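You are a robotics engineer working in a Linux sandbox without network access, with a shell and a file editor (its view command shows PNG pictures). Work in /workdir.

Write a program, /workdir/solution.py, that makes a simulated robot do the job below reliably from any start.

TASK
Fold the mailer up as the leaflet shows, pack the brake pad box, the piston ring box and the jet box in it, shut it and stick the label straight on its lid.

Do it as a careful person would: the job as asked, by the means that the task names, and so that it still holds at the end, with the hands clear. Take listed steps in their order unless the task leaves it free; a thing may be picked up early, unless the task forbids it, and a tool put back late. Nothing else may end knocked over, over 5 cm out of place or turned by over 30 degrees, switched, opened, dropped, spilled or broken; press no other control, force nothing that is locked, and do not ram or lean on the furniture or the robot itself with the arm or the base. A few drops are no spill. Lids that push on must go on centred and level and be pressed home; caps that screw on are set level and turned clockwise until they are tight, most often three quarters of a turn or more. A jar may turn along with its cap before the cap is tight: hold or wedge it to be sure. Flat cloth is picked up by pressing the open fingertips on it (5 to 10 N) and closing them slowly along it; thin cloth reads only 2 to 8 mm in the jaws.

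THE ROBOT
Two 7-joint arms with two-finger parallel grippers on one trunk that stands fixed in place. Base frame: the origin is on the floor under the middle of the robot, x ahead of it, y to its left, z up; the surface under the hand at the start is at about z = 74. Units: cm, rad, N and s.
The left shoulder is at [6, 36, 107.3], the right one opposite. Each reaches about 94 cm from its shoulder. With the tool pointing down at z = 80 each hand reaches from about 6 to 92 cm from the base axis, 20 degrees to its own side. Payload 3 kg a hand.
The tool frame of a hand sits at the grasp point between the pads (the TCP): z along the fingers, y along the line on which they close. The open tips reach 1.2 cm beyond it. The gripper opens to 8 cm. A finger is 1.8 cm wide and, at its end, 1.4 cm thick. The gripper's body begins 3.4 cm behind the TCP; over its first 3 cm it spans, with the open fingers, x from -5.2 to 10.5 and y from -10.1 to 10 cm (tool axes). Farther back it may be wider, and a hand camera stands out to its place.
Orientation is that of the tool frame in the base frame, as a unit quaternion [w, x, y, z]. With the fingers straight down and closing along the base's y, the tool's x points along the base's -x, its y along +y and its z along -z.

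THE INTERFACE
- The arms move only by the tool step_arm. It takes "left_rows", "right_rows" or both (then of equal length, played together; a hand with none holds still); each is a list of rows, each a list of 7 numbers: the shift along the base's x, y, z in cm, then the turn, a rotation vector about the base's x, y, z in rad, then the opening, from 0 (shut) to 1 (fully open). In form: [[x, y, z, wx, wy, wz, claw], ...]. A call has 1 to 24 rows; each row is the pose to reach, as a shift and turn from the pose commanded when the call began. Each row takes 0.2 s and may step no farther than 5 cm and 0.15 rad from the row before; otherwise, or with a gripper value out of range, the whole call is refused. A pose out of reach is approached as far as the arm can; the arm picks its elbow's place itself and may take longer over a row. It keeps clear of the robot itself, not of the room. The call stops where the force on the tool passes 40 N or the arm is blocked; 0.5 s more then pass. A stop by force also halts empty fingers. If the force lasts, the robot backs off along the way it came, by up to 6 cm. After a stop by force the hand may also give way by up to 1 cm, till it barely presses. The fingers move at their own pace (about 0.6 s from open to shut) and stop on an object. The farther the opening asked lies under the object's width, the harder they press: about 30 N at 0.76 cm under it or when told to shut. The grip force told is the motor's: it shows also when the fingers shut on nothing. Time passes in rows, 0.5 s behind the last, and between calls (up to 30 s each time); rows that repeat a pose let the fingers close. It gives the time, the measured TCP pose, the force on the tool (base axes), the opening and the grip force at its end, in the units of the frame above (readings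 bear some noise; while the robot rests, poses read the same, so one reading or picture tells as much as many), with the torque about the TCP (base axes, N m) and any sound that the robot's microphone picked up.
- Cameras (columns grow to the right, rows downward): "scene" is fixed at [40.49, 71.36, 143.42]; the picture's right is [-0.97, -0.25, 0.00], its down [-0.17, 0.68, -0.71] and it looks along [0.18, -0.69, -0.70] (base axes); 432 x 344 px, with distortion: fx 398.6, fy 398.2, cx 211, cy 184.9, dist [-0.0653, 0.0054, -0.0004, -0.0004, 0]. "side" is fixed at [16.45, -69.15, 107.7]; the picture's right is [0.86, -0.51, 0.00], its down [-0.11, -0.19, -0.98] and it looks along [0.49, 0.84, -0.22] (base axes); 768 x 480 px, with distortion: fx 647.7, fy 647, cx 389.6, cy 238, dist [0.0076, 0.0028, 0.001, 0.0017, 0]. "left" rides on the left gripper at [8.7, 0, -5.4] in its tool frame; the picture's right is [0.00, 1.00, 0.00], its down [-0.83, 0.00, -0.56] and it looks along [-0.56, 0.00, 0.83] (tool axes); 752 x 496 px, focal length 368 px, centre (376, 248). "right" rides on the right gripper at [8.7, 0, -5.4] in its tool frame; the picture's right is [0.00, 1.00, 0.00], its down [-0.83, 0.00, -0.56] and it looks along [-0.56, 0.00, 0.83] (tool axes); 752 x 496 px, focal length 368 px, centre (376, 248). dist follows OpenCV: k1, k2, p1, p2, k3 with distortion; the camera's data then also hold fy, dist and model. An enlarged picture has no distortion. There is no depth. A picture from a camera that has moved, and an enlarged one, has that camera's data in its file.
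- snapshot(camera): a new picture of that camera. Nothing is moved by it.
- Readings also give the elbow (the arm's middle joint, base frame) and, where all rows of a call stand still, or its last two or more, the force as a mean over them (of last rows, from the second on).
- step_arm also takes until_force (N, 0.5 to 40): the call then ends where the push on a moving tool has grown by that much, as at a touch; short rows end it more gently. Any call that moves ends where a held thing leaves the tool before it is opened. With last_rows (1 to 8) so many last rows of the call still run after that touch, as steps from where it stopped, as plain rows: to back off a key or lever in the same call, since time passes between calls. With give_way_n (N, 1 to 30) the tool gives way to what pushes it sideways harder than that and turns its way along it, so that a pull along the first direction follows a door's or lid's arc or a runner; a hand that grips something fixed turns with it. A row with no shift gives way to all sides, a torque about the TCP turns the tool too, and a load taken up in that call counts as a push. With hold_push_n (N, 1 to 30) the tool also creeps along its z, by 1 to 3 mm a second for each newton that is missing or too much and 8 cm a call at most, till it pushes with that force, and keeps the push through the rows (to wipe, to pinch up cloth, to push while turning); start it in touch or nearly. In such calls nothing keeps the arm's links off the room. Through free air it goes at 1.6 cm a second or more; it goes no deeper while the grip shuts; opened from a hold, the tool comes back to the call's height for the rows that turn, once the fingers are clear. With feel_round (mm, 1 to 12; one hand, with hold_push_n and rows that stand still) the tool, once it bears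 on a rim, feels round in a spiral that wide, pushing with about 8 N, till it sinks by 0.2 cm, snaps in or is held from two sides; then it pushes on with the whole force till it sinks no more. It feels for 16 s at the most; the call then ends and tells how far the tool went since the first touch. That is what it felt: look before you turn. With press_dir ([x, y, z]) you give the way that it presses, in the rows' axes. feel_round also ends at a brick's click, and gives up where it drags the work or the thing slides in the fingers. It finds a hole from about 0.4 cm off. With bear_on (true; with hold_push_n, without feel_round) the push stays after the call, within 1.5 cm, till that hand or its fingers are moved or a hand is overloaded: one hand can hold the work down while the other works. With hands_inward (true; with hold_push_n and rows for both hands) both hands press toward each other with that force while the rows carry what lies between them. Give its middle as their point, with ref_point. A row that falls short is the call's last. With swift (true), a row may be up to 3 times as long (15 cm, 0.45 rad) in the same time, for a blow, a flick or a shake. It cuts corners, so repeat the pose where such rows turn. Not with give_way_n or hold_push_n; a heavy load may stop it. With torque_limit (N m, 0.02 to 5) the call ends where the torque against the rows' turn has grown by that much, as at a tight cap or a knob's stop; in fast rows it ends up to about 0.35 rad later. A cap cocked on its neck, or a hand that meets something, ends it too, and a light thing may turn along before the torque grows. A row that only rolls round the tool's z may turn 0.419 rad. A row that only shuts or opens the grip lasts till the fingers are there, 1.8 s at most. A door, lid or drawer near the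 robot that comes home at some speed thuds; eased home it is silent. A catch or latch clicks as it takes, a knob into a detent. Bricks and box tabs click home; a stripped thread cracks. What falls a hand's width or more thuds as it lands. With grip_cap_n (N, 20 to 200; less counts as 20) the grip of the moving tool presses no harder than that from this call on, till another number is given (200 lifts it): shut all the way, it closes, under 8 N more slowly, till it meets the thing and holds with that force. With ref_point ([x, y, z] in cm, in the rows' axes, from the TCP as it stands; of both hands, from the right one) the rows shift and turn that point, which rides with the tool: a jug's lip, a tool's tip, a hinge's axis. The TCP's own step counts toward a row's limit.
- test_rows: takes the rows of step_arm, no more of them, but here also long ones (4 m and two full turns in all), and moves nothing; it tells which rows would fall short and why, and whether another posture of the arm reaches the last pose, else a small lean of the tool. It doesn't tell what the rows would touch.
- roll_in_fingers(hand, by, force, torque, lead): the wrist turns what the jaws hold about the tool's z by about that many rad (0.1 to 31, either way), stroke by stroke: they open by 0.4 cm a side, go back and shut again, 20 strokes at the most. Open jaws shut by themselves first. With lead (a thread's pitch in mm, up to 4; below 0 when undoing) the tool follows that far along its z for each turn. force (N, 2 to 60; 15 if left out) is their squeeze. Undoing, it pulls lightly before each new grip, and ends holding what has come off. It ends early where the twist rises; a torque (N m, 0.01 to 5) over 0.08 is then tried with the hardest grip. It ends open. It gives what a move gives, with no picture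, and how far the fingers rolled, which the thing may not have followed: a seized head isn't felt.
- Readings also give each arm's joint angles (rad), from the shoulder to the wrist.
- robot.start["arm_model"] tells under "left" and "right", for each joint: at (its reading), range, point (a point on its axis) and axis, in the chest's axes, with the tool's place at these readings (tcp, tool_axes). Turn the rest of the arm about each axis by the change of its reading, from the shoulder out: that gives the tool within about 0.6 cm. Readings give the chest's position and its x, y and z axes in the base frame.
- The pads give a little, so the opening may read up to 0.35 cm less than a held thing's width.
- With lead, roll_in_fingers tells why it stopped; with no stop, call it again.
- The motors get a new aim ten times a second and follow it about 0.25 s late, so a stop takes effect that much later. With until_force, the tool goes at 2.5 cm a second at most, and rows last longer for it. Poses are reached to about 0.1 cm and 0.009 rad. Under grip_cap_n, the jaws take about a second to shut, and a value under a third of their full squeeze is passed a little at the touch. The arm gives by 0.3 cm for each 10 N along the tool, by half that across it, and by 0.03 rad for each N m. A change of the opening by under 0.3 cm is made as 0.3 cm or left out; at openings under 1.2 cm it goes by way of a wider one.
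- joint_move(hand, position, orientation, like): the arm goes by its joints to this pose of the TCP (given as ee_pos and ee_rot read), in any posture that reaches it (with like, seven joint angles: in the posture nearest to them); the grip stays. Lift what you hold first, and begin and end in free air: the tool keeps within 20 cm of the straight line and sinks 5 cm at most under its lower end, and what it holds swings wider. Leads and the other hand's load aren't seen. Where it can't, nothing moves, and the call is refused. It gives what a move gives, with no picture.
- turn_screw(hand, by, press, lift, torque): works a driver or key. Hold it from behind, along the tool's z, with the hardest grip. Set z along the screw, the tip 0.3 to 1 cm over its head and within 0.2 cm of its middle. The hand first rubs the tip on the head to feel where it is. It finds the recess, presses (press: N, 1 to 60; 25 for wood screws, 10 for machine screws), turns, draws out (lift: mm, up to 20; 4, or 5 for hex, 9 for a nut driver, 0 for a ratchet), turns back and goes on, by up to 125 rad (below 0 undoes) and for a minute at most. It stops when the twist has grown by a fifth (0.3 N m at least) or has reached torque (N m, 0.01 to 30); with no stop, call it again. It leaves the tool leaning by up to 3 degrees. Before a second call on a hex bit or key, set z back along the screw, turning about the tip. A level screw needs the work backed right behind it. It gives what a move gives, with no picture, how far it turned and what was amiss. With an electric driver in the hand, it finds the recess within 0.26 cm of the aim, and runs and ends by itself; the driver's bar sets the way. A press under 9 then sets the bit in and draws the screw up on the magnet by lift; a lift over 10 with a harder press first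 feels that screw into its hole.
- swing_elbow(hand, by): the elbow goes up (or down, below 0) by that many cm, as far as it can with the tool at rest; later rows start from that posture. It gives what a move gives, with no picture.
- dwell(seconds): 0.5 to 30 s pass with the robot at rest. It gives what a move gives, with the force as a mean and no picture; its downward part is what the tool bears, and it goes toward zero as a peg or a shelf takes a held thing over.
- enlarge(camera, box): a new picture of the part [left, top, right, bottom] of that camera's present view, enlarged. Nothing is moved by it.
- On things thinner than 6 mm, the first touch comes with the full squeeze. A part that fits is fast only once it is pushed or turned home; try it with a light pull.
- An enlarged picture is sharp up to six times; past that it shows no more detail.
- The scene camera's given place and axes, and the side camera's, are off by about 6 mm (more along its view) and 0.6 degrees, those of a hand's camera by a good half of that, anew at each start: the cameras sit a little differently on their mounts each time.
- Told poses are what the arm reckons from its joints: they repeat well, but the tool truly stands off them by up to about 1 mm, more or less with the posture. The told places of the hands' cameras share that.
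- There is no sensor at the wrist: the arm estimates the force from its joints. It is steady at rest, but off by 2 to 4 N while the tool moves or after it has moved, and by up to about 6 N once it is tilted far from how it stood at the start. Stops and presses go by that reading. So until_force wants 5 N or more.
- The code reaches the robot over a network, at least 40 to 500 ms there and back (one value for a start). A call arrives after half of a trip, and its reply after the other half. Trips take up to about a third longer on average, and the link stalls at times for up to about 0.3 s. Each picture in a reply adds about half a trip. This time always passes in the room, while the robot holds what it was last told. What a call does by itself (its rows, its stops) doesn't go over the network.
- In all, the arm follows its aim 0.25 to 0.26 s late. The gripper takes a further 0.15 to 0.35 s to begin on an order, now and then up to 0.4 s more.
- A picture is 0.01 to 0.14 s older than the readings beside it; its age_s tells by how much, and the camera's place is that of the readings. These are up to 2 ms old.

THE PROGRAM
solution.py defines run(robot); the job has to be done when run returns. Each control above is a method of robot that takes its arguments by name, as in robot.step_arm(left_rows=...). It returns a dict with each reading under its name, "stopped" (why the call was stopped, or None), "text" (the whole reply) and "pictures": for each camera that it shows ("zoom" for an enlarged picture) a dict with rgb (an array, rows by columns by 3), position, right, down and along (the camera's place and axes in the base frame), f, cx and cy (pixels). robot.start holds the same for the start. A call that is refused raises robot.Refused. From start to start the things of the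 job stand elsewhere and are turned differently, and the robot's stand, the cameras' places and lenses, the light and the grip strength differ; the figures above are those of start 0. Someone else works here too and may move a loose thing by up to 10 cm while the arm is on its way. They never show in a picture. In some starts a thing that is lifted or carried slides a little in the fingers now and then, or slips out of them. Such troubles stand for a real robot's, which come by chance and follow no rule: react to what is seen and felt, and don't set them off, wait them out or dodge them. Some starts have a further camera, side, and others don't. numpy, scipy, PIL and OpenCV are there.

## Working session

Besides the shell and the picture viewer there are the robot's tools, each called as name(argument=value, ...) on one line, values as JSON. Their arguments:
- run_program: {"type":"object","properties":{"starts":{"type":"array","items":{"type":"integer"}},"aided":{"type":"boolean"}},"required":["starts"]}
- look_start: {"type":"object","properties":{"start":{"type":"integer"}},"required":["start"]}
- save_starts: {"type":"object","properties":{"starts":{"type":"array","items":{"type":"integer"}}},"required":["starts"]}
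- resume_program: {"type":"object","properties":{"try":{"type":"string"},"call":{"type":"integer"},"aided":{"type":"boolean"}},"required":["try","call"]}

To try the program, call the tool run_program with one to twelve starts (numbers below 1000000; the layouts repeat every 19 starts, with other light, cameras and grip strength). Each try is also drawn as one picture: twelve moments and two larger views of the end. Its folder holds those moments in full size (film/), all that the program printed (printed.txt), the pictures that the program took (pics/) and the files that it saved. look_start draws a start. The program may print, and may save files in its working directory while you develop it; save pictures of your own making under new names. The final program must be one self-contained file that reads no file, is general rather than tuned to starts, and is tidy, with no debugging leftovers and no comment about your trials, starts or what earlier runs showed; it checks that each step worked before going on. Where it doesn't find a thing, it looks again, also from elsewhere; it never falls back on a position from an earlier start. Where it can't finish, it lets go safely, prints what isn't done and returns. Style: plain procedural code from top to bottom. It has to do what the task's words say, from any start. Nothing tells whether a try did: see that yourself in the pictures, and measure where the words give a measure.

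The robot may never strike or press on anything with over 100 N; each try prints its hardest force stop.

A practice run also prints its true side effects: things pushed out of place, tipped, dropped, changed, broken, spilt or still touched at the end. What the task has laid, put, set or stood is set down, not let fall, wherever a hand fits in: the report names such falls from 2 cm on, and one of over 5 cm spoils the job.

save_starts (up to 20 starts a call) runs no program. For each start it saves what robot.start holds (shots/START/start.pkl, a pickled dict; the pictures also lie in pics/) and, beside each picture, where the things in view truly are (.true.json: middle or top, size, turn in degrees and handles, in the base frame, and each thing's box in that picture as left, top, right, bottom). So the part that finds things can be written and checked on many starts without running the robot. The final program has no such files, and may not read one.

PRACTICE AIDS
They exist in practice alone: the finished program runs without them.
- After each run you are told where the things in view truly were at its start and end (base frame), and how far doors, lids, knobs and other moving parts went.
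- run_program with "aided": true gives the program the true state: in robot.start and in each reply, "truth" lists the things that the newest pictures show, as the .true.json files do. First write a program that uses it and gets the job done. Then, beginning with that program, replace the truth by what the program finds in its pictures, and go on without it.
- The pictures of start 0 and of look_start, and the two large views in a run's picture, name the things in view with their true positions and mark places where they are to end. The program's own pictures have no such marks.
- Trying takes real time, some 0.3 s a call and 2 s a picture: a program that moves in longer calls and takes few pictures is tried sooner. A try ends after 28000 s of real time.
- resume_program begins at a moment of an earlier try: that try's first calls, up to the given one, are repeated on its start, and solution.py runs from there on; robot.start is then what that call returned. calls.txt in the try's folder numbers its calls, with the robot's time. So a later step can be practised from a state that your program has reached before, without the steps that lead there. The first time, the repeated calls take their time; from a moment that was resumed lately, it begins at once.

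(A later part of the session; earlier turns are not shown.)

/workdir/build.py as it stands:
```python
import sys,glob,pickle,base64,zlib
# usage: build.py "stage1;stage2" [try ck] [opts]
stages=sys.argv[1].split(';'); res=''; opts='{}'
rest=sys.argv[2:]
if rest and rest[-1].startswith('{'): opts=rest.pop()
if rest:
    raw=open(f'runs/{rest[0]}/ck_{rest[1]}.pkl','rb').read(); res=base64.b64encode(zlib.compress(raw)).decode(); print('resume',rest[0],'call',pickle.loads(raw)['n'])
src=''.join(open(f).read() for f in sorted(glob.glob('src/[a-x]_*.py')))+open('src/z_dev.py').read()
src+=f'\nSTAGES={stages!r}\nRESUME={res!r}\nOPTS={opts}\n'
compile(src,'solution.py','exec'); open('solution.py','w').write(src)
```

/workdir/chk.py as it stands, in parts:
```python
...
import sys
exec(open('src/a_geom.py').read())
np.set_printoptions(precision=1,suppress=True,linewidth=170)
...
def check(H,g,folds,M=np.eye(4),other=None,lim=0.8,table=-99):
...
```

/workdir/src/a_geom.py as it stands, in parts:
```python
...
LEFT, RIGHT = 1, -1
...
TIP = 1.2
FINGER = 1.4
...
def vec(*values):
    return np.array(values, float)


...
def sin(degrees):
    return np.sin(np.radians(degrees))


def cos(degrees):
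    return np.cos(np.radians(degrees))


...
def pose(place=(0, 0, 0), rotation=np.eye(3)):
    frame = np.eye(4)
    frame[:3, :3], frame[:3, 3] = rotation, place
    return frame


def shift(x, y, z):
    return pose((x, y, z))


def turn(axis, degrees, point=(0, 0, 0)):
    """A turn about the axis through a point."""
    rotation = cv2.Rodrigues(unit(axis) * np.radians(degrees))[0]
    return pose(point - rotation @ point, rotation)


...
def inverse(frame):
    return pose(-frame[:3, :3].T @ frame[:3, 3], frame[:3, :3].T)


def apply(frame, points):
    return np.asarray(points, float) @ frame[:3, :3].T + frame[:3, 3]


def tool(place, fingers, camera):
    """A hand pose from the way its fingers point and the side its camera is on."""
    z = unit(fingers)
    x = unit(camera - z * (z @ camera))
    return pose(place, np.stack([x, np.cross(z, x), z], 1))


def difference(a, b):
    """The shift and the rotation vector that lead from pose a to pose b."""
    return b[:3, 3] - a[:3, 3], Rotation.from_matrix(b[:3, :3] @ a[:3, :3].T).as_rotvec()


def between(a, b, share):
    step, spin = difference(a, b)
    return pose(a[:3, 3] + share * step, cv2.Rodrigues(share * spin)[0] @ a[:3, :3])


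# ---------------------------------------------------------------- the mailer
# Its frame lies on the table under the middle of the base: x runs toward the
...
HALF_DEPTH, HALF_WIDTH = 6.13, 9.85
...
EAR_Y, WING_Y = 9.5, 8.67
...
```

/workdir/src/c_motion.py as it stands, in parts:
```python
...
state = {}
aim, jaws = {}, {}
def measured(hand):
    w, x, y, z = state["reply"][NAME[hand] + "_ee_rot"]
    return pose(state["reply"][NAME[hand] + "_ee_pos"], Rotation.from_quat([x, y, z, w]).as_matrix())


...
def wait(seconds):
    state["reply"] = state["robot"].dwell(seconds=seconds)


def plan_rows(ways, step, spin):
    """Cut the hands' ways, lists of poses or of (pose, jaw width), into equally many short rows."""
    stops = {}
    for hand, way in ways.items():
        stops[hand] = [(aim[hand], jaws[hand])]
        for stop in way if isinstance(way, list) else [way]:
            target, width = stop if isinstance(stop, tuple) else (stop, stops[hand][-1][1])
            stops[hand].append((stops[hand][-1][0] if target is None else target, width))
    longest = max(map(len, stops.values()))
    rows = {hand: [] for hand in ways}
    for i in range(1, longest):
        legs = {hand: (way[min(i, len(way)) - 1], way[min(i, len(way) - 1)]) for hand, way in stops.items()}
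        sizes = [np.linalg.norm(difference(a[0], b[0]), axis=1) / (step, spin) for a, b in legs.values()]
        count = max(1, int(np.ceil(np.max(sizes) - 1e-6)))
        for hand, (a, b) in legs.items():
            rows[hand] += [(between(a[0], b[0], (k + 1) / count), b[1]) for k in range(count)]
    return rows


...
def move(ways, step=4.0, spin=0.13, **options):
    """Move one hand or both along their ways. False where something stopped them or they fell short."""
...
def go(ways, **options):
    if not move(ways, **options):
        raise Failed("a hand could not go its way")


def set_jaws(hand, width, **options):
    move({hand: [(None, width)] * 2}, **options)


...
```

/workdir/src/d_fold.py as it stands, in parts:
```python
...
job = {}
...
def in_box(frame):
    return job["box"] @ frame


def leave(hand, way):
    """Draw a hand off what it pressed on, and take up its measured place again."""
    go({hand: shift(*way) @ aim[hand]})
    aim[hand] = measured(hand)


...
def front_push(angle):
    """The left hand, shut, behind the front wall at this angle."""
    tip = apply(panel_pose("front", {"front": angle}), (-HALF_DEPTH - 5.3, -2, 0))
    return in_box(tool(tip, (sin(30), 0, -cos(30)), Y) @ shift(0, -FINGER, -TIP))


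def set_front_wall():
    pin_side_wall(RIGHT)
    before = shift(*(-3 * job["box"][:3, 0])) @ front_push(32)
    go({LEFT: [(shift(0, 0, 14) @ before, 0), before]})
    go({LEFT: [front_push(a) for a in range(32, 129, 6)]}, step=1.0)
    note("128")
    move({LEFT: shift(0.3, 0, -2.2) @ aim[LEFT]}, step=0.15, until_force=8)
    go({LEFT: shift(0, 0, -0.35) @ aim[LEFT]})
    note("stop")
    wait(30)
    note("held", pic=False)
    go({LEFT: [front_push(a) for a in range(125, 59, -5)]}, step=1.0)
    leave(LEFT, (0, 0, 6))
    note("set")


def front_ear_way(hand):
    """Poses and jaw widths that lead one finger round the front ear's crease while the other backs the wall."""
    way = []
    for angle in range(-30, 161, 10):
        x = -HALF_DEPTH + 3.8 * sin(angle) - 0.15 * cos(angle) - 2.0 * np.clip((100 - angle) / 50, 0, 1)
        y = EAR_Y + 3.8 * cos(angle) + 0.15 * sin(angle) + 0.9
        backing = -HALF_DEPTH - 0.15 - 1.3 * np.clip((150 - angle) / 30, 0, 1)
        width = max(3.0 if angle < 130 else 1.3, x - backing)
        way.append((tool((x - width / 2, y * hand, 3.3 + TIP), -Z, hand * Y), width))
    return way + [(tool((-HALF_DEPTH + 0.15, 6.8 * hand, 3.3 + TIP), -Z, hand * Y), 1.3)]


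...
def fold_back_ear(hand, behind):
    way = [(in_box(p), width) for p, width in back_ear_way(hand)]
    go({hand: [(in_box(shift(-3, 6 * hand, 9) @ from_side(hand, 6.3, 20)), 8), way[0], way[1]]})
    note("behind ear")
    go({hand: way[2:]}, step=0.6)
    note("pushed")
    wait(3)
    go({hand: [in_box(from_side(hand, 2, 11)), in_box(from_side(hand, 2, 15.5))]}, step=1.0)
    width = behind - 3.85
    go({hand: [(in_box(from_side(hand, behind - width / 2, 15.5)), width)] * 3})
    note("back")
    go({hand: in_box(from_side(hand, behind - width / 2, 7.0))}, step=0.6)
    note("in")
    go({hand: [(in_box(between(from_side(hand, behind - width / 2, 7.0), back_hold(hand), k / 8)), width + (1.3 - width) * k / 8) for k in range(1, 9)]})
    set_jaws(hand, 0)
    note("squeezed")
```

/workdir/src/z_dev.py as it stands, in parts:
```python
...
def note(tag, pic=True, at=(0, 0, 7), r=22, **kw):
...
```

View /workdir/start0/pics/000_scene.png

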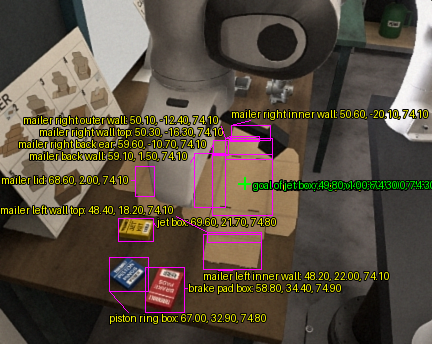

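resume_program(try="017_start0", call=35, aided=true)

```text
start 0: the program ran to its end; ended at 183 s after 55 calls; force stops 0; side effects: parcel right side is still touched; parcel right roll is still touched; picture: runs/018_start0/film.png
truly, at the start (base frame, cm): mailer middle [49.4, 1.0, 74.1], turned -87.0 degrees; brake pad box middle [58.8, 34.4, 74.9], turned -2.0 degrees; mailer inside top [49.8, 1.0, 74.3], turned -87.0 degrees; piston ring box middle [67.0, 32.9, 74.8], turned -112.0 degrees; jet box middle [69.6, 21.7, 74.8], turned -85.0 degrees; label middle [71.1, -24.0, 81.5], turned -107.0 degrees; label feeder middle [75.0, -25.2, 77.7], turned -107.0 degrees; mailer right back ear middle [59.6, -10.7, 74.1], turned to 0.0 degrees (shut 90.0, open 0.0); mailer right lid wing middle [69.3, -9.3, 74.1], turned to 0.0 degrees (shut 90.0, open 0.0); mailer right wall top middle [50.3, -16.3, 74.1], turned to 0.0 degrees (shut 90.0, open 0.0); mailer right outer wall middle [50.1, -12.4, 74.1], turned to 0.0 degrees (shut 90.0, open 0.0); mailer right inner wall middle [50.6, -20.1, 74.1], turned to 0.0 degrees (shut 90.0, open 0.0); mailer left inner wall middle [48.2, 22.0, 74.1], turned to 0.0 degrees (shut 90.0, open 0.0); mailer back wall middle [59.1, 1.5, 74.1], turned to -0.0 degrees (shut 90.0, open 0.0); mailer left wall top middle [48.4, 18.2, 74.1], turned to 0.0 degrees (shut 90.0, open 0.0); mailer lid middle [68.6, 2.0, 74.1], turned to -0.0 degrees (shut 90.0, open 0.0)
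truly, at the end (base frame, cm): mailer middle [48.8, -1.5, 74.2], turned -101.0 degrees; brake pad box middle [58.8, 34.4, 74.9], turned -2.0 degrees; mailer inside top [49.2, -1.6, 74.3], turned -101.0 degrees; piston ring box middle [67.0, 32.9, 74.8], turned -112.0 degrees; jet box middle [69.6, 21.7, 74.8], turned -85.0 degrees; label middle [71.1, -24.0, 81.5], turned -107.0 degrees; mailer right wall top middle [45.5, -18.5, 74.1], turned to -0.0 degrees (shut 90.0, open 0.0); mailer right inner wall middle [44.8, -22.2, 74.2], turned to 0.0 degrees (shut 90.0, open 0.0); mailer right outer wall middle [46.3, -14.7, 74.1], turned to -0.0 degrees (shut 90.0, open 0.0); mailer right front ear middle [39.7, -12.2, 77.5], turned to -1.3 degrees (shut 90.0, open 0.0); mailer right back ear middle [54.0, -15.0, 77.2], turned to 0.6 degrees (shut 90.0, open 0.0); mailer left inner wall middle [52.9, 19.2, 74.2], turned to 0.2 degrees (shut 90.0, open 0.0); mailer left front ear middle [44.6, 11.8, 77.5], turned to 1.4 degrees (shut 90.0, open 0.0); mailer front wall middle [42.1, -0.2, 77.6], turned to 78.9 degrees (shut 90.0, open 0.0); mailer left wall top middle [52.2, 15.4, 74.2], turned to 0.2 degrees (shut 90.0, open 0.0); mailer right lid wing middle [58.5, -15.0, 85.9], turned to 1.1 degrees (shut 90.0, open 0.0)
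truly, parts that move: mailer right back ear turns from 90 (shut) to 0 (open) degrees: 0 at the start, 0 to 3.3 on the way, 0.6 at the end; mailer right lid wing turns from 90 (shut) to 0 (open) degrees: 0 at the start, 0 to 1.2 on the way, 1.1 at the end; mailer right wall top turns from 90 (shut) to 0 (open) degrees: 0 at the start, -0.3 to 0.2 on the way, -0 at the end; mailer right outer wall turns from 90 (shut) to 0 (open) degrees: 0 at the start, -0.1 to 3.5 on the way, -0 at the end; mailer right inner wall turns from 90 (shut) to 0 (open) degrees: 0 at the start, 0 to 0.3 on the way, 0 at the end; mailer left inner wall turns from 90 (shut) to 0 (open) degrees: 0 at the start, 0 to 0.2 on the way, 0.2 at the end; mailer back wall turns from 90 (shut) to 0 (open) degrees: -0 at the start, -0 to 133 on the way, 62.9 at the end; mailer left wall top turns from 90 (shut) to 0 (open) degrees: 0 at the start, 0 to 0.2 on the way, 0.2 at the end
[47] flipped: B=133 F=-34 M=[ 11.    0.5   4.7   0.5 133. ] | L[ 6  2 11] 0.29 R[ 3 -2 10] 0.00
[60] down:  M=[ 0.1 -0.1  0.1  0.3  0. ] | L[ 1  2 -3] 7.96 R[ 2 -1  1] 7.99 share=0.87
[67] 128: B=63 F=125 M=[ 0.1 -0.1  0.2  0.3  0. ] | L[-2  2  4] 0.00 R[ 0 -2 25] 7.51
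[70] stop: B=63 F=134 M=[ 0.4 -0.1  0.1  0.3  0. ] | L[-1  0  5] 0.00 R[0 0 2] 7.51
[72] held: B=63 F=134 M=[ 0.4 -0.1  0.1  0.3  0. ] | L[-2  0  4] 0.00 R[0 0 2] 7.51
[75] set: B=63 F=79 M=[ 2.8 -0.4  0.1 -4.7  0. ] | L[ 0  2 -2] 0.00 R[ 0 -1  3] 7.51
[79] ear 90: F=81 M=[  5.1  -1.2   0.2 -11.7   0. ] | L[-1  2 -1] 4.81 R[1 1 3] 7.51
[82] ear squeezed: F=79 M=[  5.4  -2.9   0.1 -10.7   0. ] | L[ 2  0 -2] 0.00 R[0 0 2] 7.51
[87] ear set: F=79 M=[  5.7  -3.    0.1 -10.7   0. ] | L[ 1  0 -2] 4.81 R[0 0 0] 7.51
  #89  left hand out of reach, approached as far as the arm can: row 3 (row 3: joint 5, 6 at its end (1 is at the shoulder); short by 0.6 cm and 0.087 rad)
FAILED in fold_back_ear(LEFT,9.35) a hand could not go its way [630, 410]
[90] failed: F=79 M=[  5.7  -3.    0.2 -10.7   0. ] | L[ 0  1 -1] 7.99 R[2 1 0] 7.51
```

```bash
cd /workdir && python3 - <<'E'
s=open('src/a_geom.py').read()
old=s[s.index("def between(a, b, share):"):s.index("# ---------------------------------------------------------------- the mailer")]
new='''def attitude(frame):
    """A hand's swing from straight down and its roll from having the camera toward the robot."""
    axis = np.cross(-Z, frame[:3, 2])
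    swing = axis / (np.linalg.norm(axis) + 1e-9) * np.arccos(np.clip(-frame[2, 2], -1, 1))
    camera = cv2.Rodrigues(swing)[0].T @ frame[:3, 0]
    return vec(*swing[:2], np.arctan2(camera[1], -camera[0]))


def between(a, b, share):
    """A pose on the way from one hand pose to another; the wrist never rolls through its dead zone."""
    x, y, roll = attitude(a) + share * (attitude(b) - attitude(a))
    rotation = cv2.Rodrigues(vec(x, y, 0))[0] @ tool(Z, -Z, vec(-np.cos(roll), np.sin(roll), 0))[:3, :3]
    return pose(a[:3, 3] + share * (b[:3, 3] - a[:3, 3]), rotation)


'''
s=s.replace(old,new); open('src/a_geom.py','w').write(s)
s=open('src/c_motion.py').read()
s=s.replace('''        sizes = [np.linalg.norm(difference(a[0], b[0]), axis=1) / (step, spin) for a, b in legs.values()]
''','''        sizes = [4 * np.linalg.norm(difference(between(a[0], b[0], k / 4), between(a[0], b[0], (k + 1) / 4)), axis=1)
                 / (step, spin) for a, b in legs.values() for k in range(4)]
''')
open('src/c_motion.py','w').write(s)
s=open('src/d_fold.py').read()
old=s[s.index("    go({LEFT: [front_push(a) for a in range(32, 129, 6)]}"):s.index("    wait(30)")]
s=s.replace(old,'''    go({LEFT: [front_push(a) for a in range(32, 141, 6)]}, step=1.0)
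    note("stop")
''').replace("for a in range(125, 59, -5)]}","for a in range(135, 59, -5)]}")
s=s.replace('''width + (1.3 - width) * k / 8) for k''','''width + (1.3 - width) * k / 8) for k''')
open('src/d_fold.py','w').write(s)
E
python3 - <<'E'
exec(open('/workdir/src/a_geom.py').read())
a=tool((0,0,0),-Z,Y); b=tool((1,1,1),(0,-1,-.4),Z)
print(attitude(a),attitude(b)); print(np.abs(between(a,b,1)-b).max(),np.abs(between(a,b,0)-a).max())
E
python3 build.py "set_front_wall;fold_front_ear(LEFT);fold_back_ear(LEFT,9.35)" 018_start0 crease_back_wall
```

```text
[0.         0.         1.57079633] [-1.19028995 -0.         -1.57079633]
1.1902898666704687e-09 6.123233995736766e-17
resume 018_start0 call 60
```

resume_program(try="018_start0", call=60, aided=true)

```text
start 0: the program ran to its end; ended at 182 s after 29 calls; force stops 1, the hardest at 40 N; side effects: parcel right inner is still touched; picture: runs/019_start0/film.png
truly, at the start (base frame, cm): mailer middle [49.4, 1.0, 74.1], turned -87.0 degrees; brake pad box middle [58.8, 34.4, 74.9], turned -2.0 degrees; mailer inside top [49.8, 1.0, 74.3], turned -87.0 degrees; piston ring box middle [67.0, 32.9, 74.8], turned -112.0 degrees; jet box middle [69.6, 21.7, 74.8], turned -85.0 degrees; label middle [71.1, -24.0, 81.5], turned -107.0 degrees; label feeder middle [75.0, -25.2, 77.7], turned -107.0 degrees; mailer right back ear middle [59.6, -10.7, 74.1], turned to 0.0 degrees (shut 90.0, open 0.0); mailer right lid wing middle [69.3, -9.3, 74.1], turned to 0.0 degrees (shut 90.0, open 0.0); mailer right wall top middle [50.3, -16.3, 74.1], turned to 0.0 degrees (shut 90.0, open 0.0); mailer right outer wall middle [50.1, -12.4, 74.1], turned to 0.0 degrees (shut 90.0, open 0.0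); mailer right inner wall middle [50.6, -20.1, 74.1], turned to 0.0 degrees (shut 90.0, open 0.0); mailer left inner wall middle [48.2, 22.0, 74.1], turned to 0.0 degrees (shut 90.0, open 0.0); mailer back wall middle [59.1, 1.5, 74.1], turned to -0.0 degrees (shut 90.0, open 0.0); mailer left wall top middle [48.4, 18.2, 74.1], turned to 0.0 degrees (shut 90.0, open 0.0); mailer lid middle [68.6, 2.0, 74.1], turned to -0.0 degrees (shut 90.0, open 0.0)
truly, at the end (base frame, cm): mailer middle [45.2, 1.0, 74.2], turned -96.0 degrees; brake pad box middle [58.8, 34.4, 74.9], turned -2.0 degrees; mailer inside top [45.6, 1.0, 74.3], turned -96.0 degrees; piston ring box middle [67.0, 32.9, 74.8], turned -112.0 degrees; jet box middle [69.6, 21.7, 74.8], turned -85.0 degrees; label middle [71.1, -24.0, 81.5], turned -107.0 degrees; mailer right wall top middle [43.4, -16.2, 74.2], turned to -0.2 degrees (shut 90.0, open 0.0); mailer right inner wall middle [43.0, -20.0, 74.1], turned to 0.2 degrees (shut 90.0, open 0.0); mailer left wall top middle [46.9, 18.2, 74.2], turned to -0.1 degrees (shut 90.0, open 0.0); mailer left inner wall middle [47.3, 22.0, 74.2], turned to 0.1 degrees (shut 90.0, open 0.0); mailer right outer wall middle [43.8, -12.3, 74.2], turned to 0.0 degrees (shut 90.0, open 0.0); mailer left outer wall middle [46.6, 14.3, 74.2], turned to 0.0 degrees (shut 90.0, open 0.0); mailer left back ear middle [54.1, 12.4, 77.2], turned to 1.1 degrees (shut 90.0, open 0.0); mailer right front ear middle [37.3, -10.5, 77.5], turned to -1.2 degrees (shut 90.0, open 0.0); mailer right back ear middle [51.6, -12.0, 77.2], turned to 0.6 degrees (shut 90.0, open 0.0); mailer left front ear middle [39.8, 13.9, 77.5], turned to 0.8 degrees (shut 90.0, open 0.0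)
truly, parts that move: mailer right back ear turns from 90 (shut) to 0 (open) degrees: 0 at the start, 0 to 1.1 on the way, 0.6 at the end; mailer right lid wing turns from 90 (shut) to 0 (open) degrees: 0 at the start, 0 to 1.2 on the way, 1.1 at the end; mailer right wall top turns from 90 (shut) to 0 (open) degrees: 0 at the start, -0.3 to 0.1 on the way, -0.2 at the end; mailer right outer wall turns from 90 (shut) to 0 (open) degrees: 0 at the start, -0.3 to 1.4 on the way, 0 at the end; mailer right inner wall turns from 90 (shut) to 0 (open) degrees: 0 at the start, 0 to 0.3 on the way, 0.2 at the end; mailer left inner wall turns from 90 (shut) to 0 (open) degrees: 0 at the start, 0 to 1.4 on the way, 0.1 at the end; mailer back wall turns from 90 (shut) to 0 (open) degrees: -0 at the start, -0 to 133 on the way, 62.8 at the end; mailer left wall top turns from 90 (shut) to 0 (open) degrees: 0 at the start, -0.1 to 2.6 on the way, -0.1 at the end
[69] stop: B=63 F=136 M=[ 0.1 -0.1  0.1  0.3  0. ] | L[-4  2  6] 0.00 R[-2 -3 22] 7.51
[71] held: B=63 F=137 Lfe=-3 Rfe=-3 M=[ 0.1 -0.1  0.1  0.3  0. ] | L[-3  2  5] 0.00 R[-2 -3 22] 7.51
[74] set: B=63 F=81 M=[ 0.1 -0.1  0.2  0.3  0. ] | L[ 0  1 -2] 0.00 R[-2 -4 24] 7.51
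[78] ear 90: F=132 M=[ 1.6 -0.4  0.2 -3.7  0. ] | L[-3  5  0] 4.81 R[ 1 -4 21] 7.45
[81] ear squeezed: F=96 M=[ 1.6 -0.4  0.2 -3.7  0. ] | L[ 2  1 -1] 0.00 R[ 2 -4 22] 7.47
[86] ear set: F=82 M=[ 2.  -0.4  0.2 -4.7  0. ] | L[ 1  1 -2] 4.73 R[ 4 -2 20] 7.49
  #88 stopped in row 11 (right hand): the force on the tool passed its limit at 40 N (the readings are fro stops so far: 1, the hardest at 40 N stopped in row 11 (right hand): the force on the tool passed its limit at 40 N (the readings are from after the stop); the commanded pose is now the measured one
FAILED in fold_back_ear(LEFT,9.35) a hand could not go its way [638, 421]
[89] failed:  M=[ 2.1 -0.6  0.1 -5.7  0. ] | L[ 0 -1 -1] 7.99 R[ 0 -1  1] 7.51
```

View /workdir/runs/019_start0/m0.jpg

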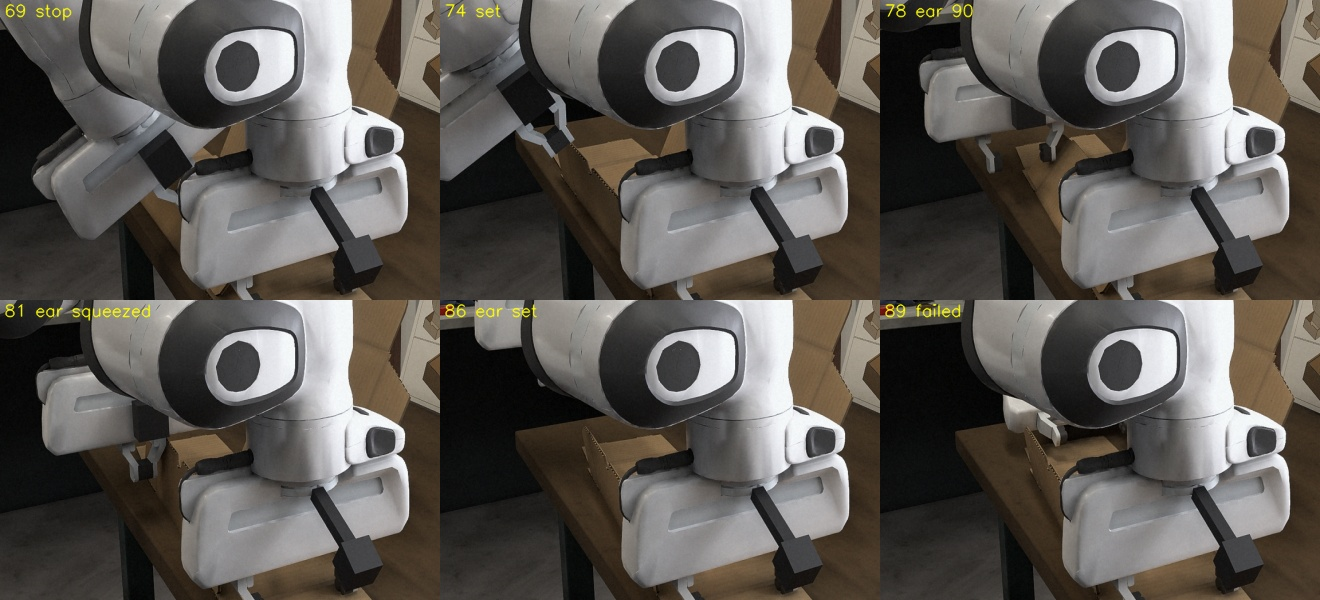

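```bash
cd /workdir && python3 - <<'E'
s=open('src/d_fold.py').read()
i=s.index("def front_ear_way(hand):")
s=s[:i]+'''def ear_fork(hand, angle):
    """The hand astride the front ear from above, with the ear at this angle."""
    crease = vec(-HALF_DEPTH - 0.2, EAR_Y * hand, 0)
    return in_box(turn(Z, -hand * angle, crease) @ tool(crease + (0, 4.0 * hand, 3.3 + TIP), -Z, -hand * Y))


def front_ear_way(hand):
    """Poses and jaw widths that lead one finger round the front ear's crease while the other backs the wall."""
    way = []
    for angle in range(30, 161, 10):
        x = -HALF_DEPTH + 3.8 * sin(angle) - 0.15 * cos(angle) - 2.0 * np.clip((100 - angle) / 50, 0, 1)
        y = EAR_Y + 3.8 * cos(angle) + 0.15 * sin(angle) + 0.9
        backing = -HALF_DEPTH - 0.15 - 1.3 * np.clip((150 - angle) / 30, 0, 1)
        width = max(3.0 if angle < 130 else 1.3, x - backing)
        way.append((tool((x - width / 2, y * hand, 3.3 + TIP), -Z, hand * Y), width))
    return way + [(tool((-HALF_DEPTH + 0.15, 6.8 * hand, 3.3 + TIP), -Z, hand * Y), 1.3)]


def fold_front_ear(hand):
    astride = shift(*(-0.7 * job["box"][:3, 0])) @ ear_fork(hand, 0)
    go({hand: [(shift(0, 0, 9) @ astride, 5), astride]})
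    go({hand: [(ear_fork(hand, 0), 1.0)] * 3})
    note("astride")
    go({hand: [ear_fork(hand, a) for a in range(10, 141, 10)]})
    note("140")
    wait(3)
    go({hand: [ear_fork(hand, a) for a in range(130, 79, -10)]})
    go({hand: shift(0, 0, 5.5) @ aim[hand]})
    note("out")
    way = [(in_box(p), width) for p, width in front_ear_way(hand)]
    go({hand: [(shift(0, 0, 5.5) @ way[0][0], way[0][1]), way[0]]})
    go({hand: way[:8]}, step=0.6)
    note("ear 100")
    go({hand: way[8:]}, step=0.3)
    set_jaws(hand, 0)
    note("ear squeezed")
    wait(2)
    go({hand: way[-1:-10:-1]}, step=0.4)
    go({hand: shift(*(2 * hand * job["box"][:3, 1])) @ aim[hand]})
    leave(hand, (0, 0, 9))
    note("ear set")


def from_side(hand, x, y, height=1.6, pitch=32):
    """A hand that comes in low from its side, with the middle between its fingertips at this place."""
    return tool((x, y * hand, height), (0, -hand * cos(pitch), -sin(pitch)), Z) @ shift(0, 0, -TIP)


def back_ear_way(hand):
    way = [(from_side(hand, 6.3, 20), 7), (from_side(hand, 6.3, 13.8), 7), (from_side(hand, 4.3, 13.8), 7), (from_side(hand, 4.0, 13.8), 6)]
    for angle in range(0, 126, 5):
        width = max(0.0, 5.2 - angle / 14)
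        x = HALF_DEPTH - 4.2 * sin(angle) + 0.15 * cos(angle) - FINGER * np.clip((angle - 75) / 40, 0, 1)
        y = EAR_Y + 4.2 * cos(angle) + 0.15 * sin(angle) + 0.5
        way.append((from_side(hand, x - width / 2, y), width))
    return way


def back_hold(hand):
    return from_side(hand, HALF_DEPTH - 0.15, 7.4)


def fold_back_ear(hand, behind):
    way = [(in_box(p), width) for p, width in back_ear_way(hand)]
    go({hand: [(in_box(tool((-2, 24 * hand, 16), -Z, hand * Y)), 7), in_box(shift(0, 6 * hand, 9) @ from_side(hand, 6.3, 20)), way[0], way[1]]})
    note("behind ear")
    go({hand: way[2:12]}, step=0.6)
    note("pushed 35")
    go({hand: way[12:]}, step=0.6)
    note("pushed")
    wait(3)
    go({hand: [in_box(from_side(hand, 2, 11)), in_box(from_side(hand, 2, 15.5))]}, step=1.0)
    width = behind - 3.85
    go({hand: [(in_box(from_side(hand, behind - width / 2, 15.5)), width)] * 3})
    note("back")
    go({hand: in_box(from_side(hand, behind - width / 2, 7.4))}, step=0.6)
    note("in")
    go({hand: [(in_box(between(from_side(hand, behind - width / 2, 7.4), back_hold(hand), k / 8)), width + (1.3 - width) * k / 8) for k in range(1, 9)]})
    set_jaws(hand, 0)
    note("squeezed")
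'''
open('src/d_fold.py','w').write(s)
E
cat > t_chk.py <<'E'
exec(open('chk.py').read())
for p,h in ((32,1.6),(28,1.8),(35,1.4),(25,2.2)):
    for x,y,g,f in ((5.98,7.4,.6,{'back':90,'lid':-25,('back ear',1):175}),(1.9,7.7,0,{'back':88,'lid':0,('back ear',1):125}),(6,7.4,4.5,{'back':70,'lid':0,('back ear',1):150}),(6.3,13.8,7,{'back':63})):
      H=tool((x,y,h),(0,-cos(p),-sin(p)),Z)@shift(0,0,-TIP)
      print(p,h,x,y,check(H,g,{'front':81,('front ear',1):92,**f},lim=0.9))
E
python3 t_chk.py
```

```text
32 1.6 5.98 7.4 body/back=0.5 body/Lfrontear=0.6 body/Lbackear=0.5 body/Lwing=0.5 cam/lid=-0.5 cam/Lwing=-0.5 bbox/Louter=0.8 bbox/table=1.1 wrist/Lwing=-0.0 f+/base=0.5 f+/back=0.3 f+/Lbackear=0.1 f+/table=0.8 f-/base=0.6 f-/back=0.0 f-/Lbackear=0.0 f-/table=0.8
32 1.6 1.9 7.7 body/front=0.8 body/back=0.8 body/Lfrontear=0.8 body/Lbackear=0.8 body/Lwing=0.8 bbox/Louter=0.8 bbox/Ltop=0.8 bbox/table=1.1 wrist/Lwing=0.4 f+/base=0.5 f+/Lfrontear=0.3 f+/Lbackear=0.5 f+/table=0.8 f-/base=0.5 f-/Lbackear=-0.2 f-/table=0.8
32 1.6 6 7.4 body/back=0.5 body/Lfrontear=0.6 body/Lbackear=0.5 body/Lwing=0.2 bbox/Louter=0.8 bbox/table=1.1 wrist/Lwing=-0.2 f+/base=0.5 f+/table=0.8 f-/back=0.7 f-/Lbackear=0.7 f-/table=0.8
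32 1.6 6.3 13.8 bbox/Linner=0.8 bbox/table=1.1 f+/Louter=0.5 f+/table=0.8 f-/table=0.8
28 1.8 5.98 7.4 body/back=0.8 body/Lbackear=0.8 cam/lid=-0.5 cam/Lwing=-0.5 bbox/Louter=0.4 bbox/Ltop=0.6 bbox/table=0.7 wrist/Lwing=0.7 f+/base=0.7 f+/back=0.3 f+/Lbackear=0.1 f+/table=1.0 f-/base=0.7 f-/back=-0.0 f-/Lbackear=-0.0 f-/table=1.0
28 1.8 1.9 7.7 bbox/Louter=0.4 bbox/Ltop=0.4 bbox/Linner=0.8 bbox/table=0.7 f+/base=0.7 f+/Lfrontear=0.3 f+/Lbackear=0.5 f+/table=1.0 f-/base=0.7 f-/Lbackear=-0.2 f-/table=1.0
28 1.8 6 7.4 body/back=0.8 body/Lbackear=0.8 body/Lwing=0.7 bbox/Louter=0.4 bbox/Ltop=0.6 bbox/table=0.7 wrist/Lwing=0.5 f+/base=0.7 f+/table=1.0 f-/back=0.6 f-/Lbackear=0.7 f-/table=1.0
28 1.8 6.3 13.8 bbox/Linner=0.4 bbox/table=0.7 f+/Louter=0.7 f+/table=1.0 f-/table=1.0
35 1.4 5.98 7.4 body/back=0.3 body/Lfrontear=0.4 body/Lbackear=0.3 body/Lwing=0.2 cam/lid=-0.5 cam/Lwing=-0.5 bbox/table=1.4 wrist/Lwing=-0.5 f+/base=0.4 f+/back=0.3 f+/Lbackear=0.1 f+/table=0.7 f-/base=0.4 f-/back=0.0 f-/Lbackear=0.0 f-/table=0.7
35 1.4 1.9 7.7 body/front=0.6 body/back=0.6 body/Lfrontear=0.6 body/Lbackear=0.6 body/Lwing=0.5 bbox/table=1.4 wrist/Lwing=-0.0 f+/base=0.4 f+/Lfrontear=0.2 f+/Lbackear=0.4 f+/table=0.7 f-/base=0.4 f-/Lbackear=-0.2 f-/table=0.7
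35 1.4 6 7.4 body/back=0.3 body/Lfrontear=0.4 body/Lbackear=0.3 body/Lwing=-0.1 bbox/table=1.4 wrist/Lwing=-0.5 f+/base=0.4 f+/table=0.7 f-/back=0.7 f-/Lbackear=0.7 f-/table=0.7
35 1.4 6.3 13.8 bbox/table=1.4 f+/Louter=0.4 f+/table=0.7 f-/table=0.7
25 2.2 5.98 7.4 cam/lid=-0.3 cam/Lwing=-0.4 bbox/Louter=0.3 bbox/Ltop=0.5 bbox/Linner=0.8 bbox/table=0.6 f+/back=0.3 f+/Lbackear=0.1 f+/table=1.4 f-/back=0.0 f-/Lbackear=0.0 f-/table=1.4
25 2.2 1.9 7.7 bbox/Louter=0.3 bbox/Ltop=0.4 bbox/Linner=0.7 bbox/table=0.6 f+/Lfrontear=0.4 f+/Lbackear=0.5 f+/table=1.4 f-/Lbackear=-0.2 f-/table=1.4
25 2.2 6 7.4 body/Lwing=0.8 bbox/Louter=0.3 bbox/Ltop=0.5 bbox/Linner=0.8 bbox/table=0.6 wrist/Lwing=0.9 f+/table=1.4 f-/back=0.5 f-/Lbackear=0.6 f-/table=1.4
25 2.2 6.3 13.8 bbox/Linner=0.3 bbox/table=0.6 f+/table=1.4 f-/table=1.4
```

```bash
cd /workdir && sed -i 's/height=1.6, pitch=32/height=2.3, pitch=26/' src/d_fold.py && python3 build.py "fold_front_ear(LEFT);fold_back_ear(LEFT,9.35)" 019_start0 set_front_wall "{'cam':'scene'}"
```

```text
resume 019_start0 call 74
```

resume_program(try="019_start0", call=74, aided=true)

```text
start 0: the program ran to its end; ended at 210 s after 26 calls; force stops 1, the hardest at 109 N; side effects: parcel right inner is still touched; parcel left inner is still touched; picture: runs/020_start0/film.png
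truly, at the start (base frame, cm): mailer middle [49.4, 1.0, 74.1], turned -87.0 degrees; brake pad box middle [58.8, 34.4, 74.9], turned -2.0 degrees; mailer inside top [49.8, 1.0, 74.3], turned -87.0 degrees; piston ring box middle [67.0, 32.9, 74.8], turned -112.0 degrees; jet box middle [69.6, 21.7, 74.8], turned -85.0 degrees; label middle [71.1, -24.0, 81.5], turned -107.0 degrees; label feeder middle [75.0, -25.2, 77.7], turned -107.0 degrees; mailer right back ear middle [59.6, -10.7, 74.1], turned to 0.0 degrees (shut 90.0, open 0.0); mailer right lid wing middle [69.3, -9.3, 74.1], turned to 0.0 degrees (shut 90.0, open 0.0); mailer right wall top middle [50.3, -16.3, 74.1], turned to 0.0 degrees (shut 90.0, open 0.0); mailer right outer wall middle [50.1, -12.4, 74.1], turned to 0.0 degrees (shut 90.0, open 0.0); mailer right inner wall middle [50.6, -20.1, 74.1], turned to 0.0 degrees (shut 90.0, open 0.0); mailer left inner wall middle [48.2, 22.0, 74.1], turned to 0.0 degrees (shut 90.0, open 0.0); mailer back wall middle [59.1, 1.5, 74.1], turned to -0.0 degrees (shut 90.0, open 0.0); mailer left wall top middle [48.4, 18.2, 74.1], turned to 0.0 degrees (shut 90.0, open 0.0); mailer lid middle [68.6, 2.0, 74.1], turned to -0.0 degrees (shut 90.0, open 0.0)
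truly, at the end (base frame, cm): mailer middle [43.5, 1.7, 74.2], turned -91.0 degrees; brake pad box middle [58.8, 34.4, 74.9], turned -2.0 degrees; mailer inside top [43.9, 1.7, 74.3], turned -91.0 degrees; piston ring box middle [67.0, 32.9, 74.8], turned -112.0 degrees; jet box middle [69.6, 21.7, 74.8], turned -85.0 degrees; label middle [71.1, -24.0, 81.5], turned -107.0 degrees; mailer right inner wall middle [43.3, -19.4, 74.1], turned to 0.2 degrees (shut 90.0, open 0.0); mailer right wall top middle [43.4, -15.6, 74.2], turned to -0.2 degrees (shut 90.0, open 0.0); mailer left back ear middle [51.3, 13.9, 77.2], turned to 0.6 degrees (shut 90.0, open 0.0); mailer left wall top middle [43.7, 19.0, 74.2], turned to -0.0 degrees (shut 90.0, open 0.0); mailer right outer wall middle [43.4, -11.7, 74.2], turned to 0.0 degrees (shut 90.0, open 0.0); mailer left outer wall middle [43.7, 15.1, 74.2], turned to -0.0 degrees (shut 90.0, open 0.0); mailer left inner wall middle [43.7, 22.8, 74.1], turned to 0.0 degrees (shut 90.0, open 0.0); mailer right front ear middle [36.6, -10.5, 77.5], turned to -1.2 degrees (shut 90.0, open 0.0); mailer right back ear middle [51.1, -10.7, 77.2], turned to 0.6 degrees (shut 90.0, open 0.0); mailer left lid wing middle [55.7, 12.9, 85.8], turned to 0.6 degrees (shut 90.0, open 0.0)
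truly, parts that move: mailer right back ear turns from 90 (shut) to 0 (open) degrees: 0 at the start, 0 to 0.6 on the way, 0.6 at the end; mailer right lid wing turns from 90 (shut) to 0 (open) degrees: 0 at the start, 0 to 1.2 on the way, 1.1 at the end; mailer right wall top turns from 90 (shut) to 0 (open) degrees: 0 at the start, -0.3 to 0.1 on the way, -0.2 at the end; mailer right outer wall turns from 90 (shut) to 0 (open) degrees: 0 at the start, -0.1 to 0 on the way, 0 at the end; mailer right inner wall turns from 90 (shut) to 0 (open) degrees: 0 at the start, 0 to 0.3 on the way, 0.2 at the end; mailer left inner wall turns from 90 (shut) to 0 (open) degrees: 0 at the start, 0 to 0.2 on the way, 0 at the end; mailer back wall turns from 90 (shut) to 0 (open) degrees: -0 at the start, -0 to 62.8 on the way, 62.8 at the end; mailer left wall top turns from 90 (shut) to 0 (open) degrees: 0 at the start, 0 to 0.2 on the way, -0 at the end
[79] astride: F=81 Lfe=3 M=[ 0.1 -0.1  0.2  0.3  0. ] | L[-2  0 -1] 1.01 R[-2 -4 23] 7.51
[82] 140: F=82 Lfe=135 M=[ 0.1 -0.1  0.2  0.3  0. ] | L[3 2 1] 1.03 R[-2 -4 23] 7.51
[86] out: F=79 Lfe=76 M=[ 0.1 -0.1  0.2  0.3  0. ] | L[ 0  1 -2] 1.01 R[-2 -3 23] 7.51
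[89] ear 100: F=79 Lfe=99 M=[ 0.1 -0.1  0.2  0.3  0. ] | L[ 1  2 -2] 5.20 R[-2 -3 23] 7.51
[92] ear squeezed: F=90 Lfe=172 M=[ 0.1 -0.1  0.2  0.3  0. ] | L[ 3  1 -1] 0.77 R[-2 -3 23] 7.51
[97] ear set: F=80 Lfe=103 M=[ 0.1 -0.1  0.2  0.3  0. ] | L[ 0 -1 -3] 4.79 R[-2 -3 23] 7.51
  #99 stopped in row 15 (left hand): the force on the tool passed its limit at 109 N (the readings are fro stops so far: 1, the hardest at 109 N stopped in row 15 (left hand): the force on the tool passed its limit at 109 N (the readings are from after the stop); the commanded pose is now the measured one
FAILED in fold_back_ear(LEFT,9.35) a hand could not go its way [654, 421]
[100] failed:  M=[ 0.4  0.1  0.2 -0.7  0. ] | L[0 0 3] 6.98 R[1 1 7] 7.51
```

```bash
cd /workdir && tail -5 runs/020_start0/calls.txt | cut -c1-600; ls runs/020_start0 runs/020_start0/film
```

```text
96 201.7 s step_arm
97 201.8 s enlarge
98 206.4 s step_arm
99 210.2 s step_arm
100 210.2 s enlarge
runs/020_start0:
calls.txt
ck_fold_front_earLEFT.pkl
film
film.png
m0.jpg
pics
printed.txt
solution.py

runs/020_start0/film:
00_98s.png
01_104s.png
02_112s.png
03_144s.png
04_154s.png
05_164s.png
06_164s.png
07_173s.png
08_182s.png
09_192s.png
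10_206s.png
11_210s.png
```

View /workdir/runs/020_start0/m0.jpg

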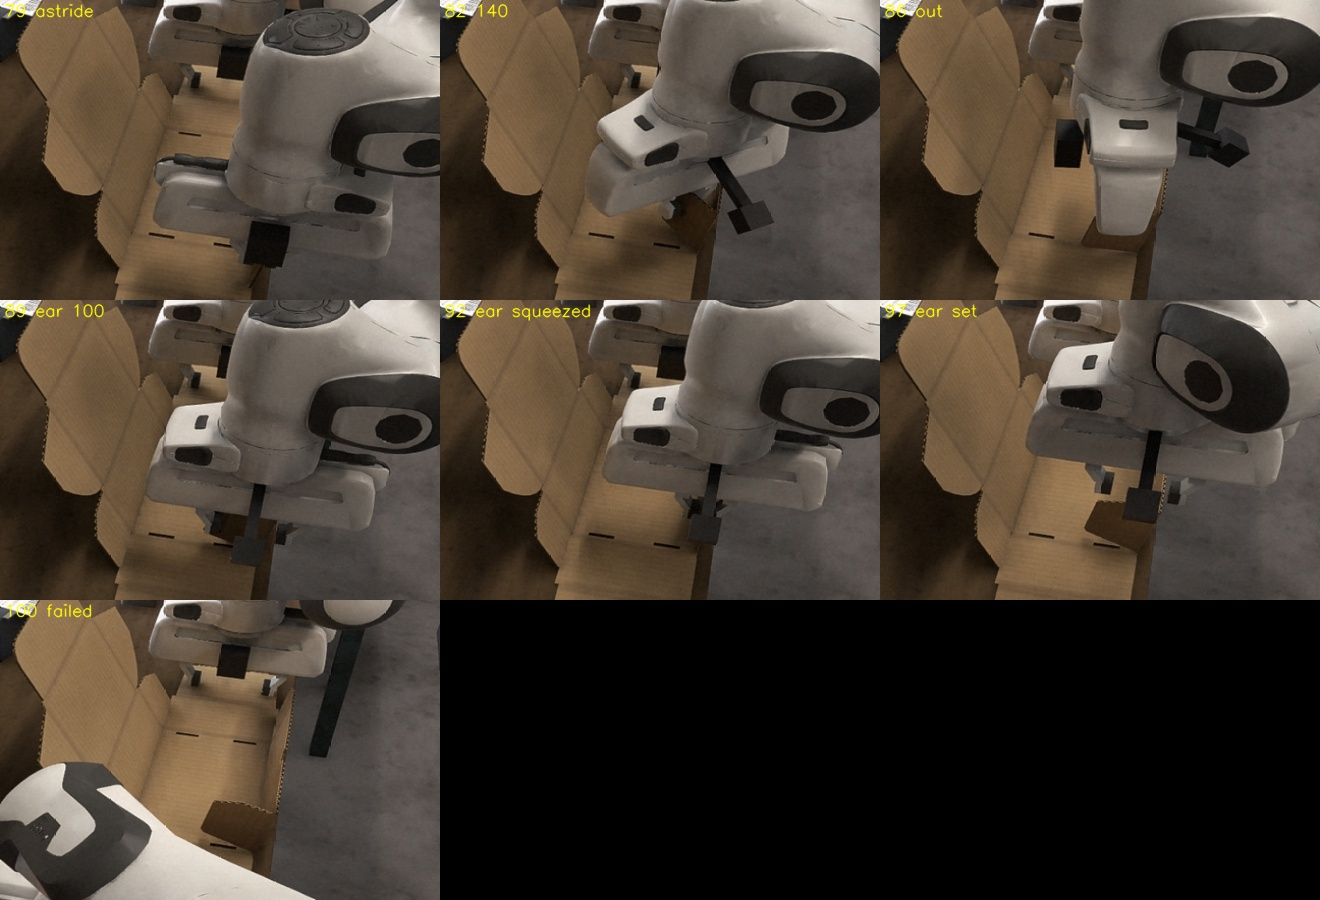

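```bash
cd /workdir && cat > src/x_exp.py <<'E'


def touch_test():
    leave(RIGHT, (0, 0, 15))
    for pitch in (10, 18, 26, 34, 42):
        p = in_box(from_side(LEFT, 1, 12.5, 7, pitch))
        go({LEFT: [(in_box(from_side(LEFT, 1, 18, 14, pitch)), 3), p]})
        aim[LEFT] = measured(LEFT)
        move({LEFT: shift(0, 0, -6.5) @ aim[LEFT]}, step=0.28, until_force=5)
        m = inverse(job["box"]) @ measured(LEFT)
        print(pitch, "tip", np.round(apply(m, (0, 0, TIP)), 2).tolist(), state["reply"]["left_contact_force"], state["reply"]["left_wrist_torque"], state["reply"]["left_joint angles"])
E
python3 build.py "touch_test" 020_start0 fold_front_earLEFT "{'cam':'scene'}"
```

```text
resume 020_start0 call 97
```

resume_program(try="020_start0", call=97, aided=true)

```text
start 0: the program ran to its end; ended at 243 s after 15 calls; force stops 0; side effects: parcel left side is still touched; picture: runs/021_start0/film.png
truly, at the start (base frame, cm): mailer middle [49.4, 1.0, 74.1], turned -87.0 degrees; brake pad box middle [58.8, 34.4, 74.9], turned -2.0 degrees; mailer inside top [49.8, 1.0, 74.3], turned -87.0 degrees; piston ring box middle [67.0, 32.9, 74.8], turned -112.0 degrees; jet box middle [69.6, 21.7, 74.8], turned -85.0 degrees; label middle [71.1, -24.0, 81.5], turned -107.0 degrees; label feeder middle [75.0, -25.2, 77.7], turned -107.0 degrees; mailer right back ear middle [59.6, -10.7, 74.1], turned to 0.0 degrees (shut 90.0, open 0.0); mailer right lid wing middle [69.3, -9.3, 74.1], turned to 0.0 degrees (shut 90.0, open 0.0); mailer right wall top middle [50.3, -16.3, 74.1], turned to 0.0 degrees (shut 90.0, open 0.0); mailer right outer wall middle [50.1, -12.4, 74.1], turned to 0.0 degrees (shut 90.0, open 0.0);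 mailer right inner wall middle [50.6, -20.1, 74.1], turned to 0.0 degrees (shut 90.0, open 0.0); mailer left inner wall middle [48.2, 22.0, 74.1], turned to 0.0 degrees (shut 90.0, open 0.0); mailer back wall middle [59.1, 1.5, 74.1], turned to -0.0 degrees (shut 90.0, open 0.0); mailer left wall top middle [48.4, 18.2, 74.1], turned to 0.0 degrees (shut 90.0, open 0.0); mailer lid middle [68.6, 2.0, 74.1], turned to -0.0 degrees (shut 90.0, open 0.0)
truly, at the end (base frame, cm): mailer middle [43.2, 1.5, 74.1], turned -90.0 degrees; brake pad box middle [58.8, 34.4, 74.9], turned -2.0 degrees; mailer inside top [43.6, 1.5, 74.3], turned -90.0 degrees; piston ring box middle [67.0, 32.9, 74.8], turned -112.0 degrees; jet box middle [69.6, 21.7, 74.8], turned -85.0 degrees; label middle [71.1, -24.0, 81.5], turned -107.0 degrees; mailer left outer wall middle [43.2, 14.9, 74.1], turned to -0.0 degrees (shut 90.0, open 0.0); mailer left wall top middle [43.3, 18.8, 74.1], turned to 0.0 degrees (shut 90.0, open 0.0); mailer left back ear middle [50.9, 13.7, 77.2], turned to 0.1 degrees (shut 90.0, open 0.0); mailer left front ear middle [39.1, 10.4, 78.0], turned to 102.6 degrees (shut 90.0, open 0.0); mailer left inner wall middle [43.3, 22.6, 74.2], turned to 0.0 degrees (shut 90.0, open 0.0); mailer left lid wing middle [55.4, 12.8, 85.8], turned to 0.6 degrees (shut 90.0, open 0.0); mailer back wall middle [51.0, 1.5, 77.3], turned to 62.8 degrees (shut 90.0, open 0.0); mailer right lid wing middle [55.3, -9.9, 85.8], turned to 1.1 degrees (shut 90.0, open 0.0); mailer right inner wall middle [43.1, -19.6, 74.2], turned to 0.3 degrees (shut 90.0, open 0.0); mailer right wall top middle [43.1, -15.8, 74.2], turned to -0.3 degrees (shut 90.0, open 0.0)
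truly, parts that move: mailer right back ear turns from 90 (shut) to 0 (open) degrees: 0 at the start, 0 to 0.6 on the way, 0.6 at the end; mailer right lid wing turns from 90 (shut) to 0 (open) degrees: 0 at the start, 0 to 1.2 on the way, 1.1 at the end; mailer right wall top turns from 90 (shut) to 0 (open) degrees: 0 at the start, -0.3 to 0 on the way, -0.3 at the end; mailer right outer wall turns from 90 (shut) to 0 (open) degrees: 0 at the start, -0.1 to 0 on the way, 0 at the end; mailer right inner wall turns from 90 (shut) to 0 (open) degrees: 0 at the start, 0 to 0.3 on the way, 0.3 at the end; mailer left inner wall turns from 90 (shut) to 0 (open) degrees: 0 at the start, 0 to 0.2 on the way, 0 at the end; mailer back wall turns from 90 (shut) to 0 (open) degrees: -0 at the start, -0 to 62.8 on the way, 62.8 at the end; mailer left wall top turns from 90 (shut) to 0 (open) degrees: 0 at the start, 0 to 0.2 on the way, 0 at the end
10 tip [0.92, 12.55, 4.4] [0.2, 0.8, 1.1] [0.16, -0.15, -0.36] [-1.15, 1.229, 1.004, 2.494, 0.777, 0.489, 0.449]
18 tip [0.99, 12.52, 3.42] [0.5, 1.6, -0.7] [-0.1, -0.32, -0.38] [-1.093, 1.159, 1.028, 2.513, 0.803, 0.377, 0.482]
26 tip [1.0, 12.53, 2.5] [-0.5, 1.6, -0.1] [-0.06, -0.12, -0.31] [-1.042, 1.115, 1.054, 2.534, 0.852, 0.246, 0.489]
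34 tip [1.01, 12.48, 1.4] [1.6, 1.4, 2.5] [0.11, -0.13, -0.39] [-0.942, 1.04, 1.054, 2.534, 0.908, 0.147, 0.524]
42 tip [0.99, 12.51, 0.98] [-2.2, 1.2, 0.4] [-0.02, -0.38, -0.09] [-0.843, 0.951, 1.049, 2.536, 0.96, 0.075, 0.571]
```

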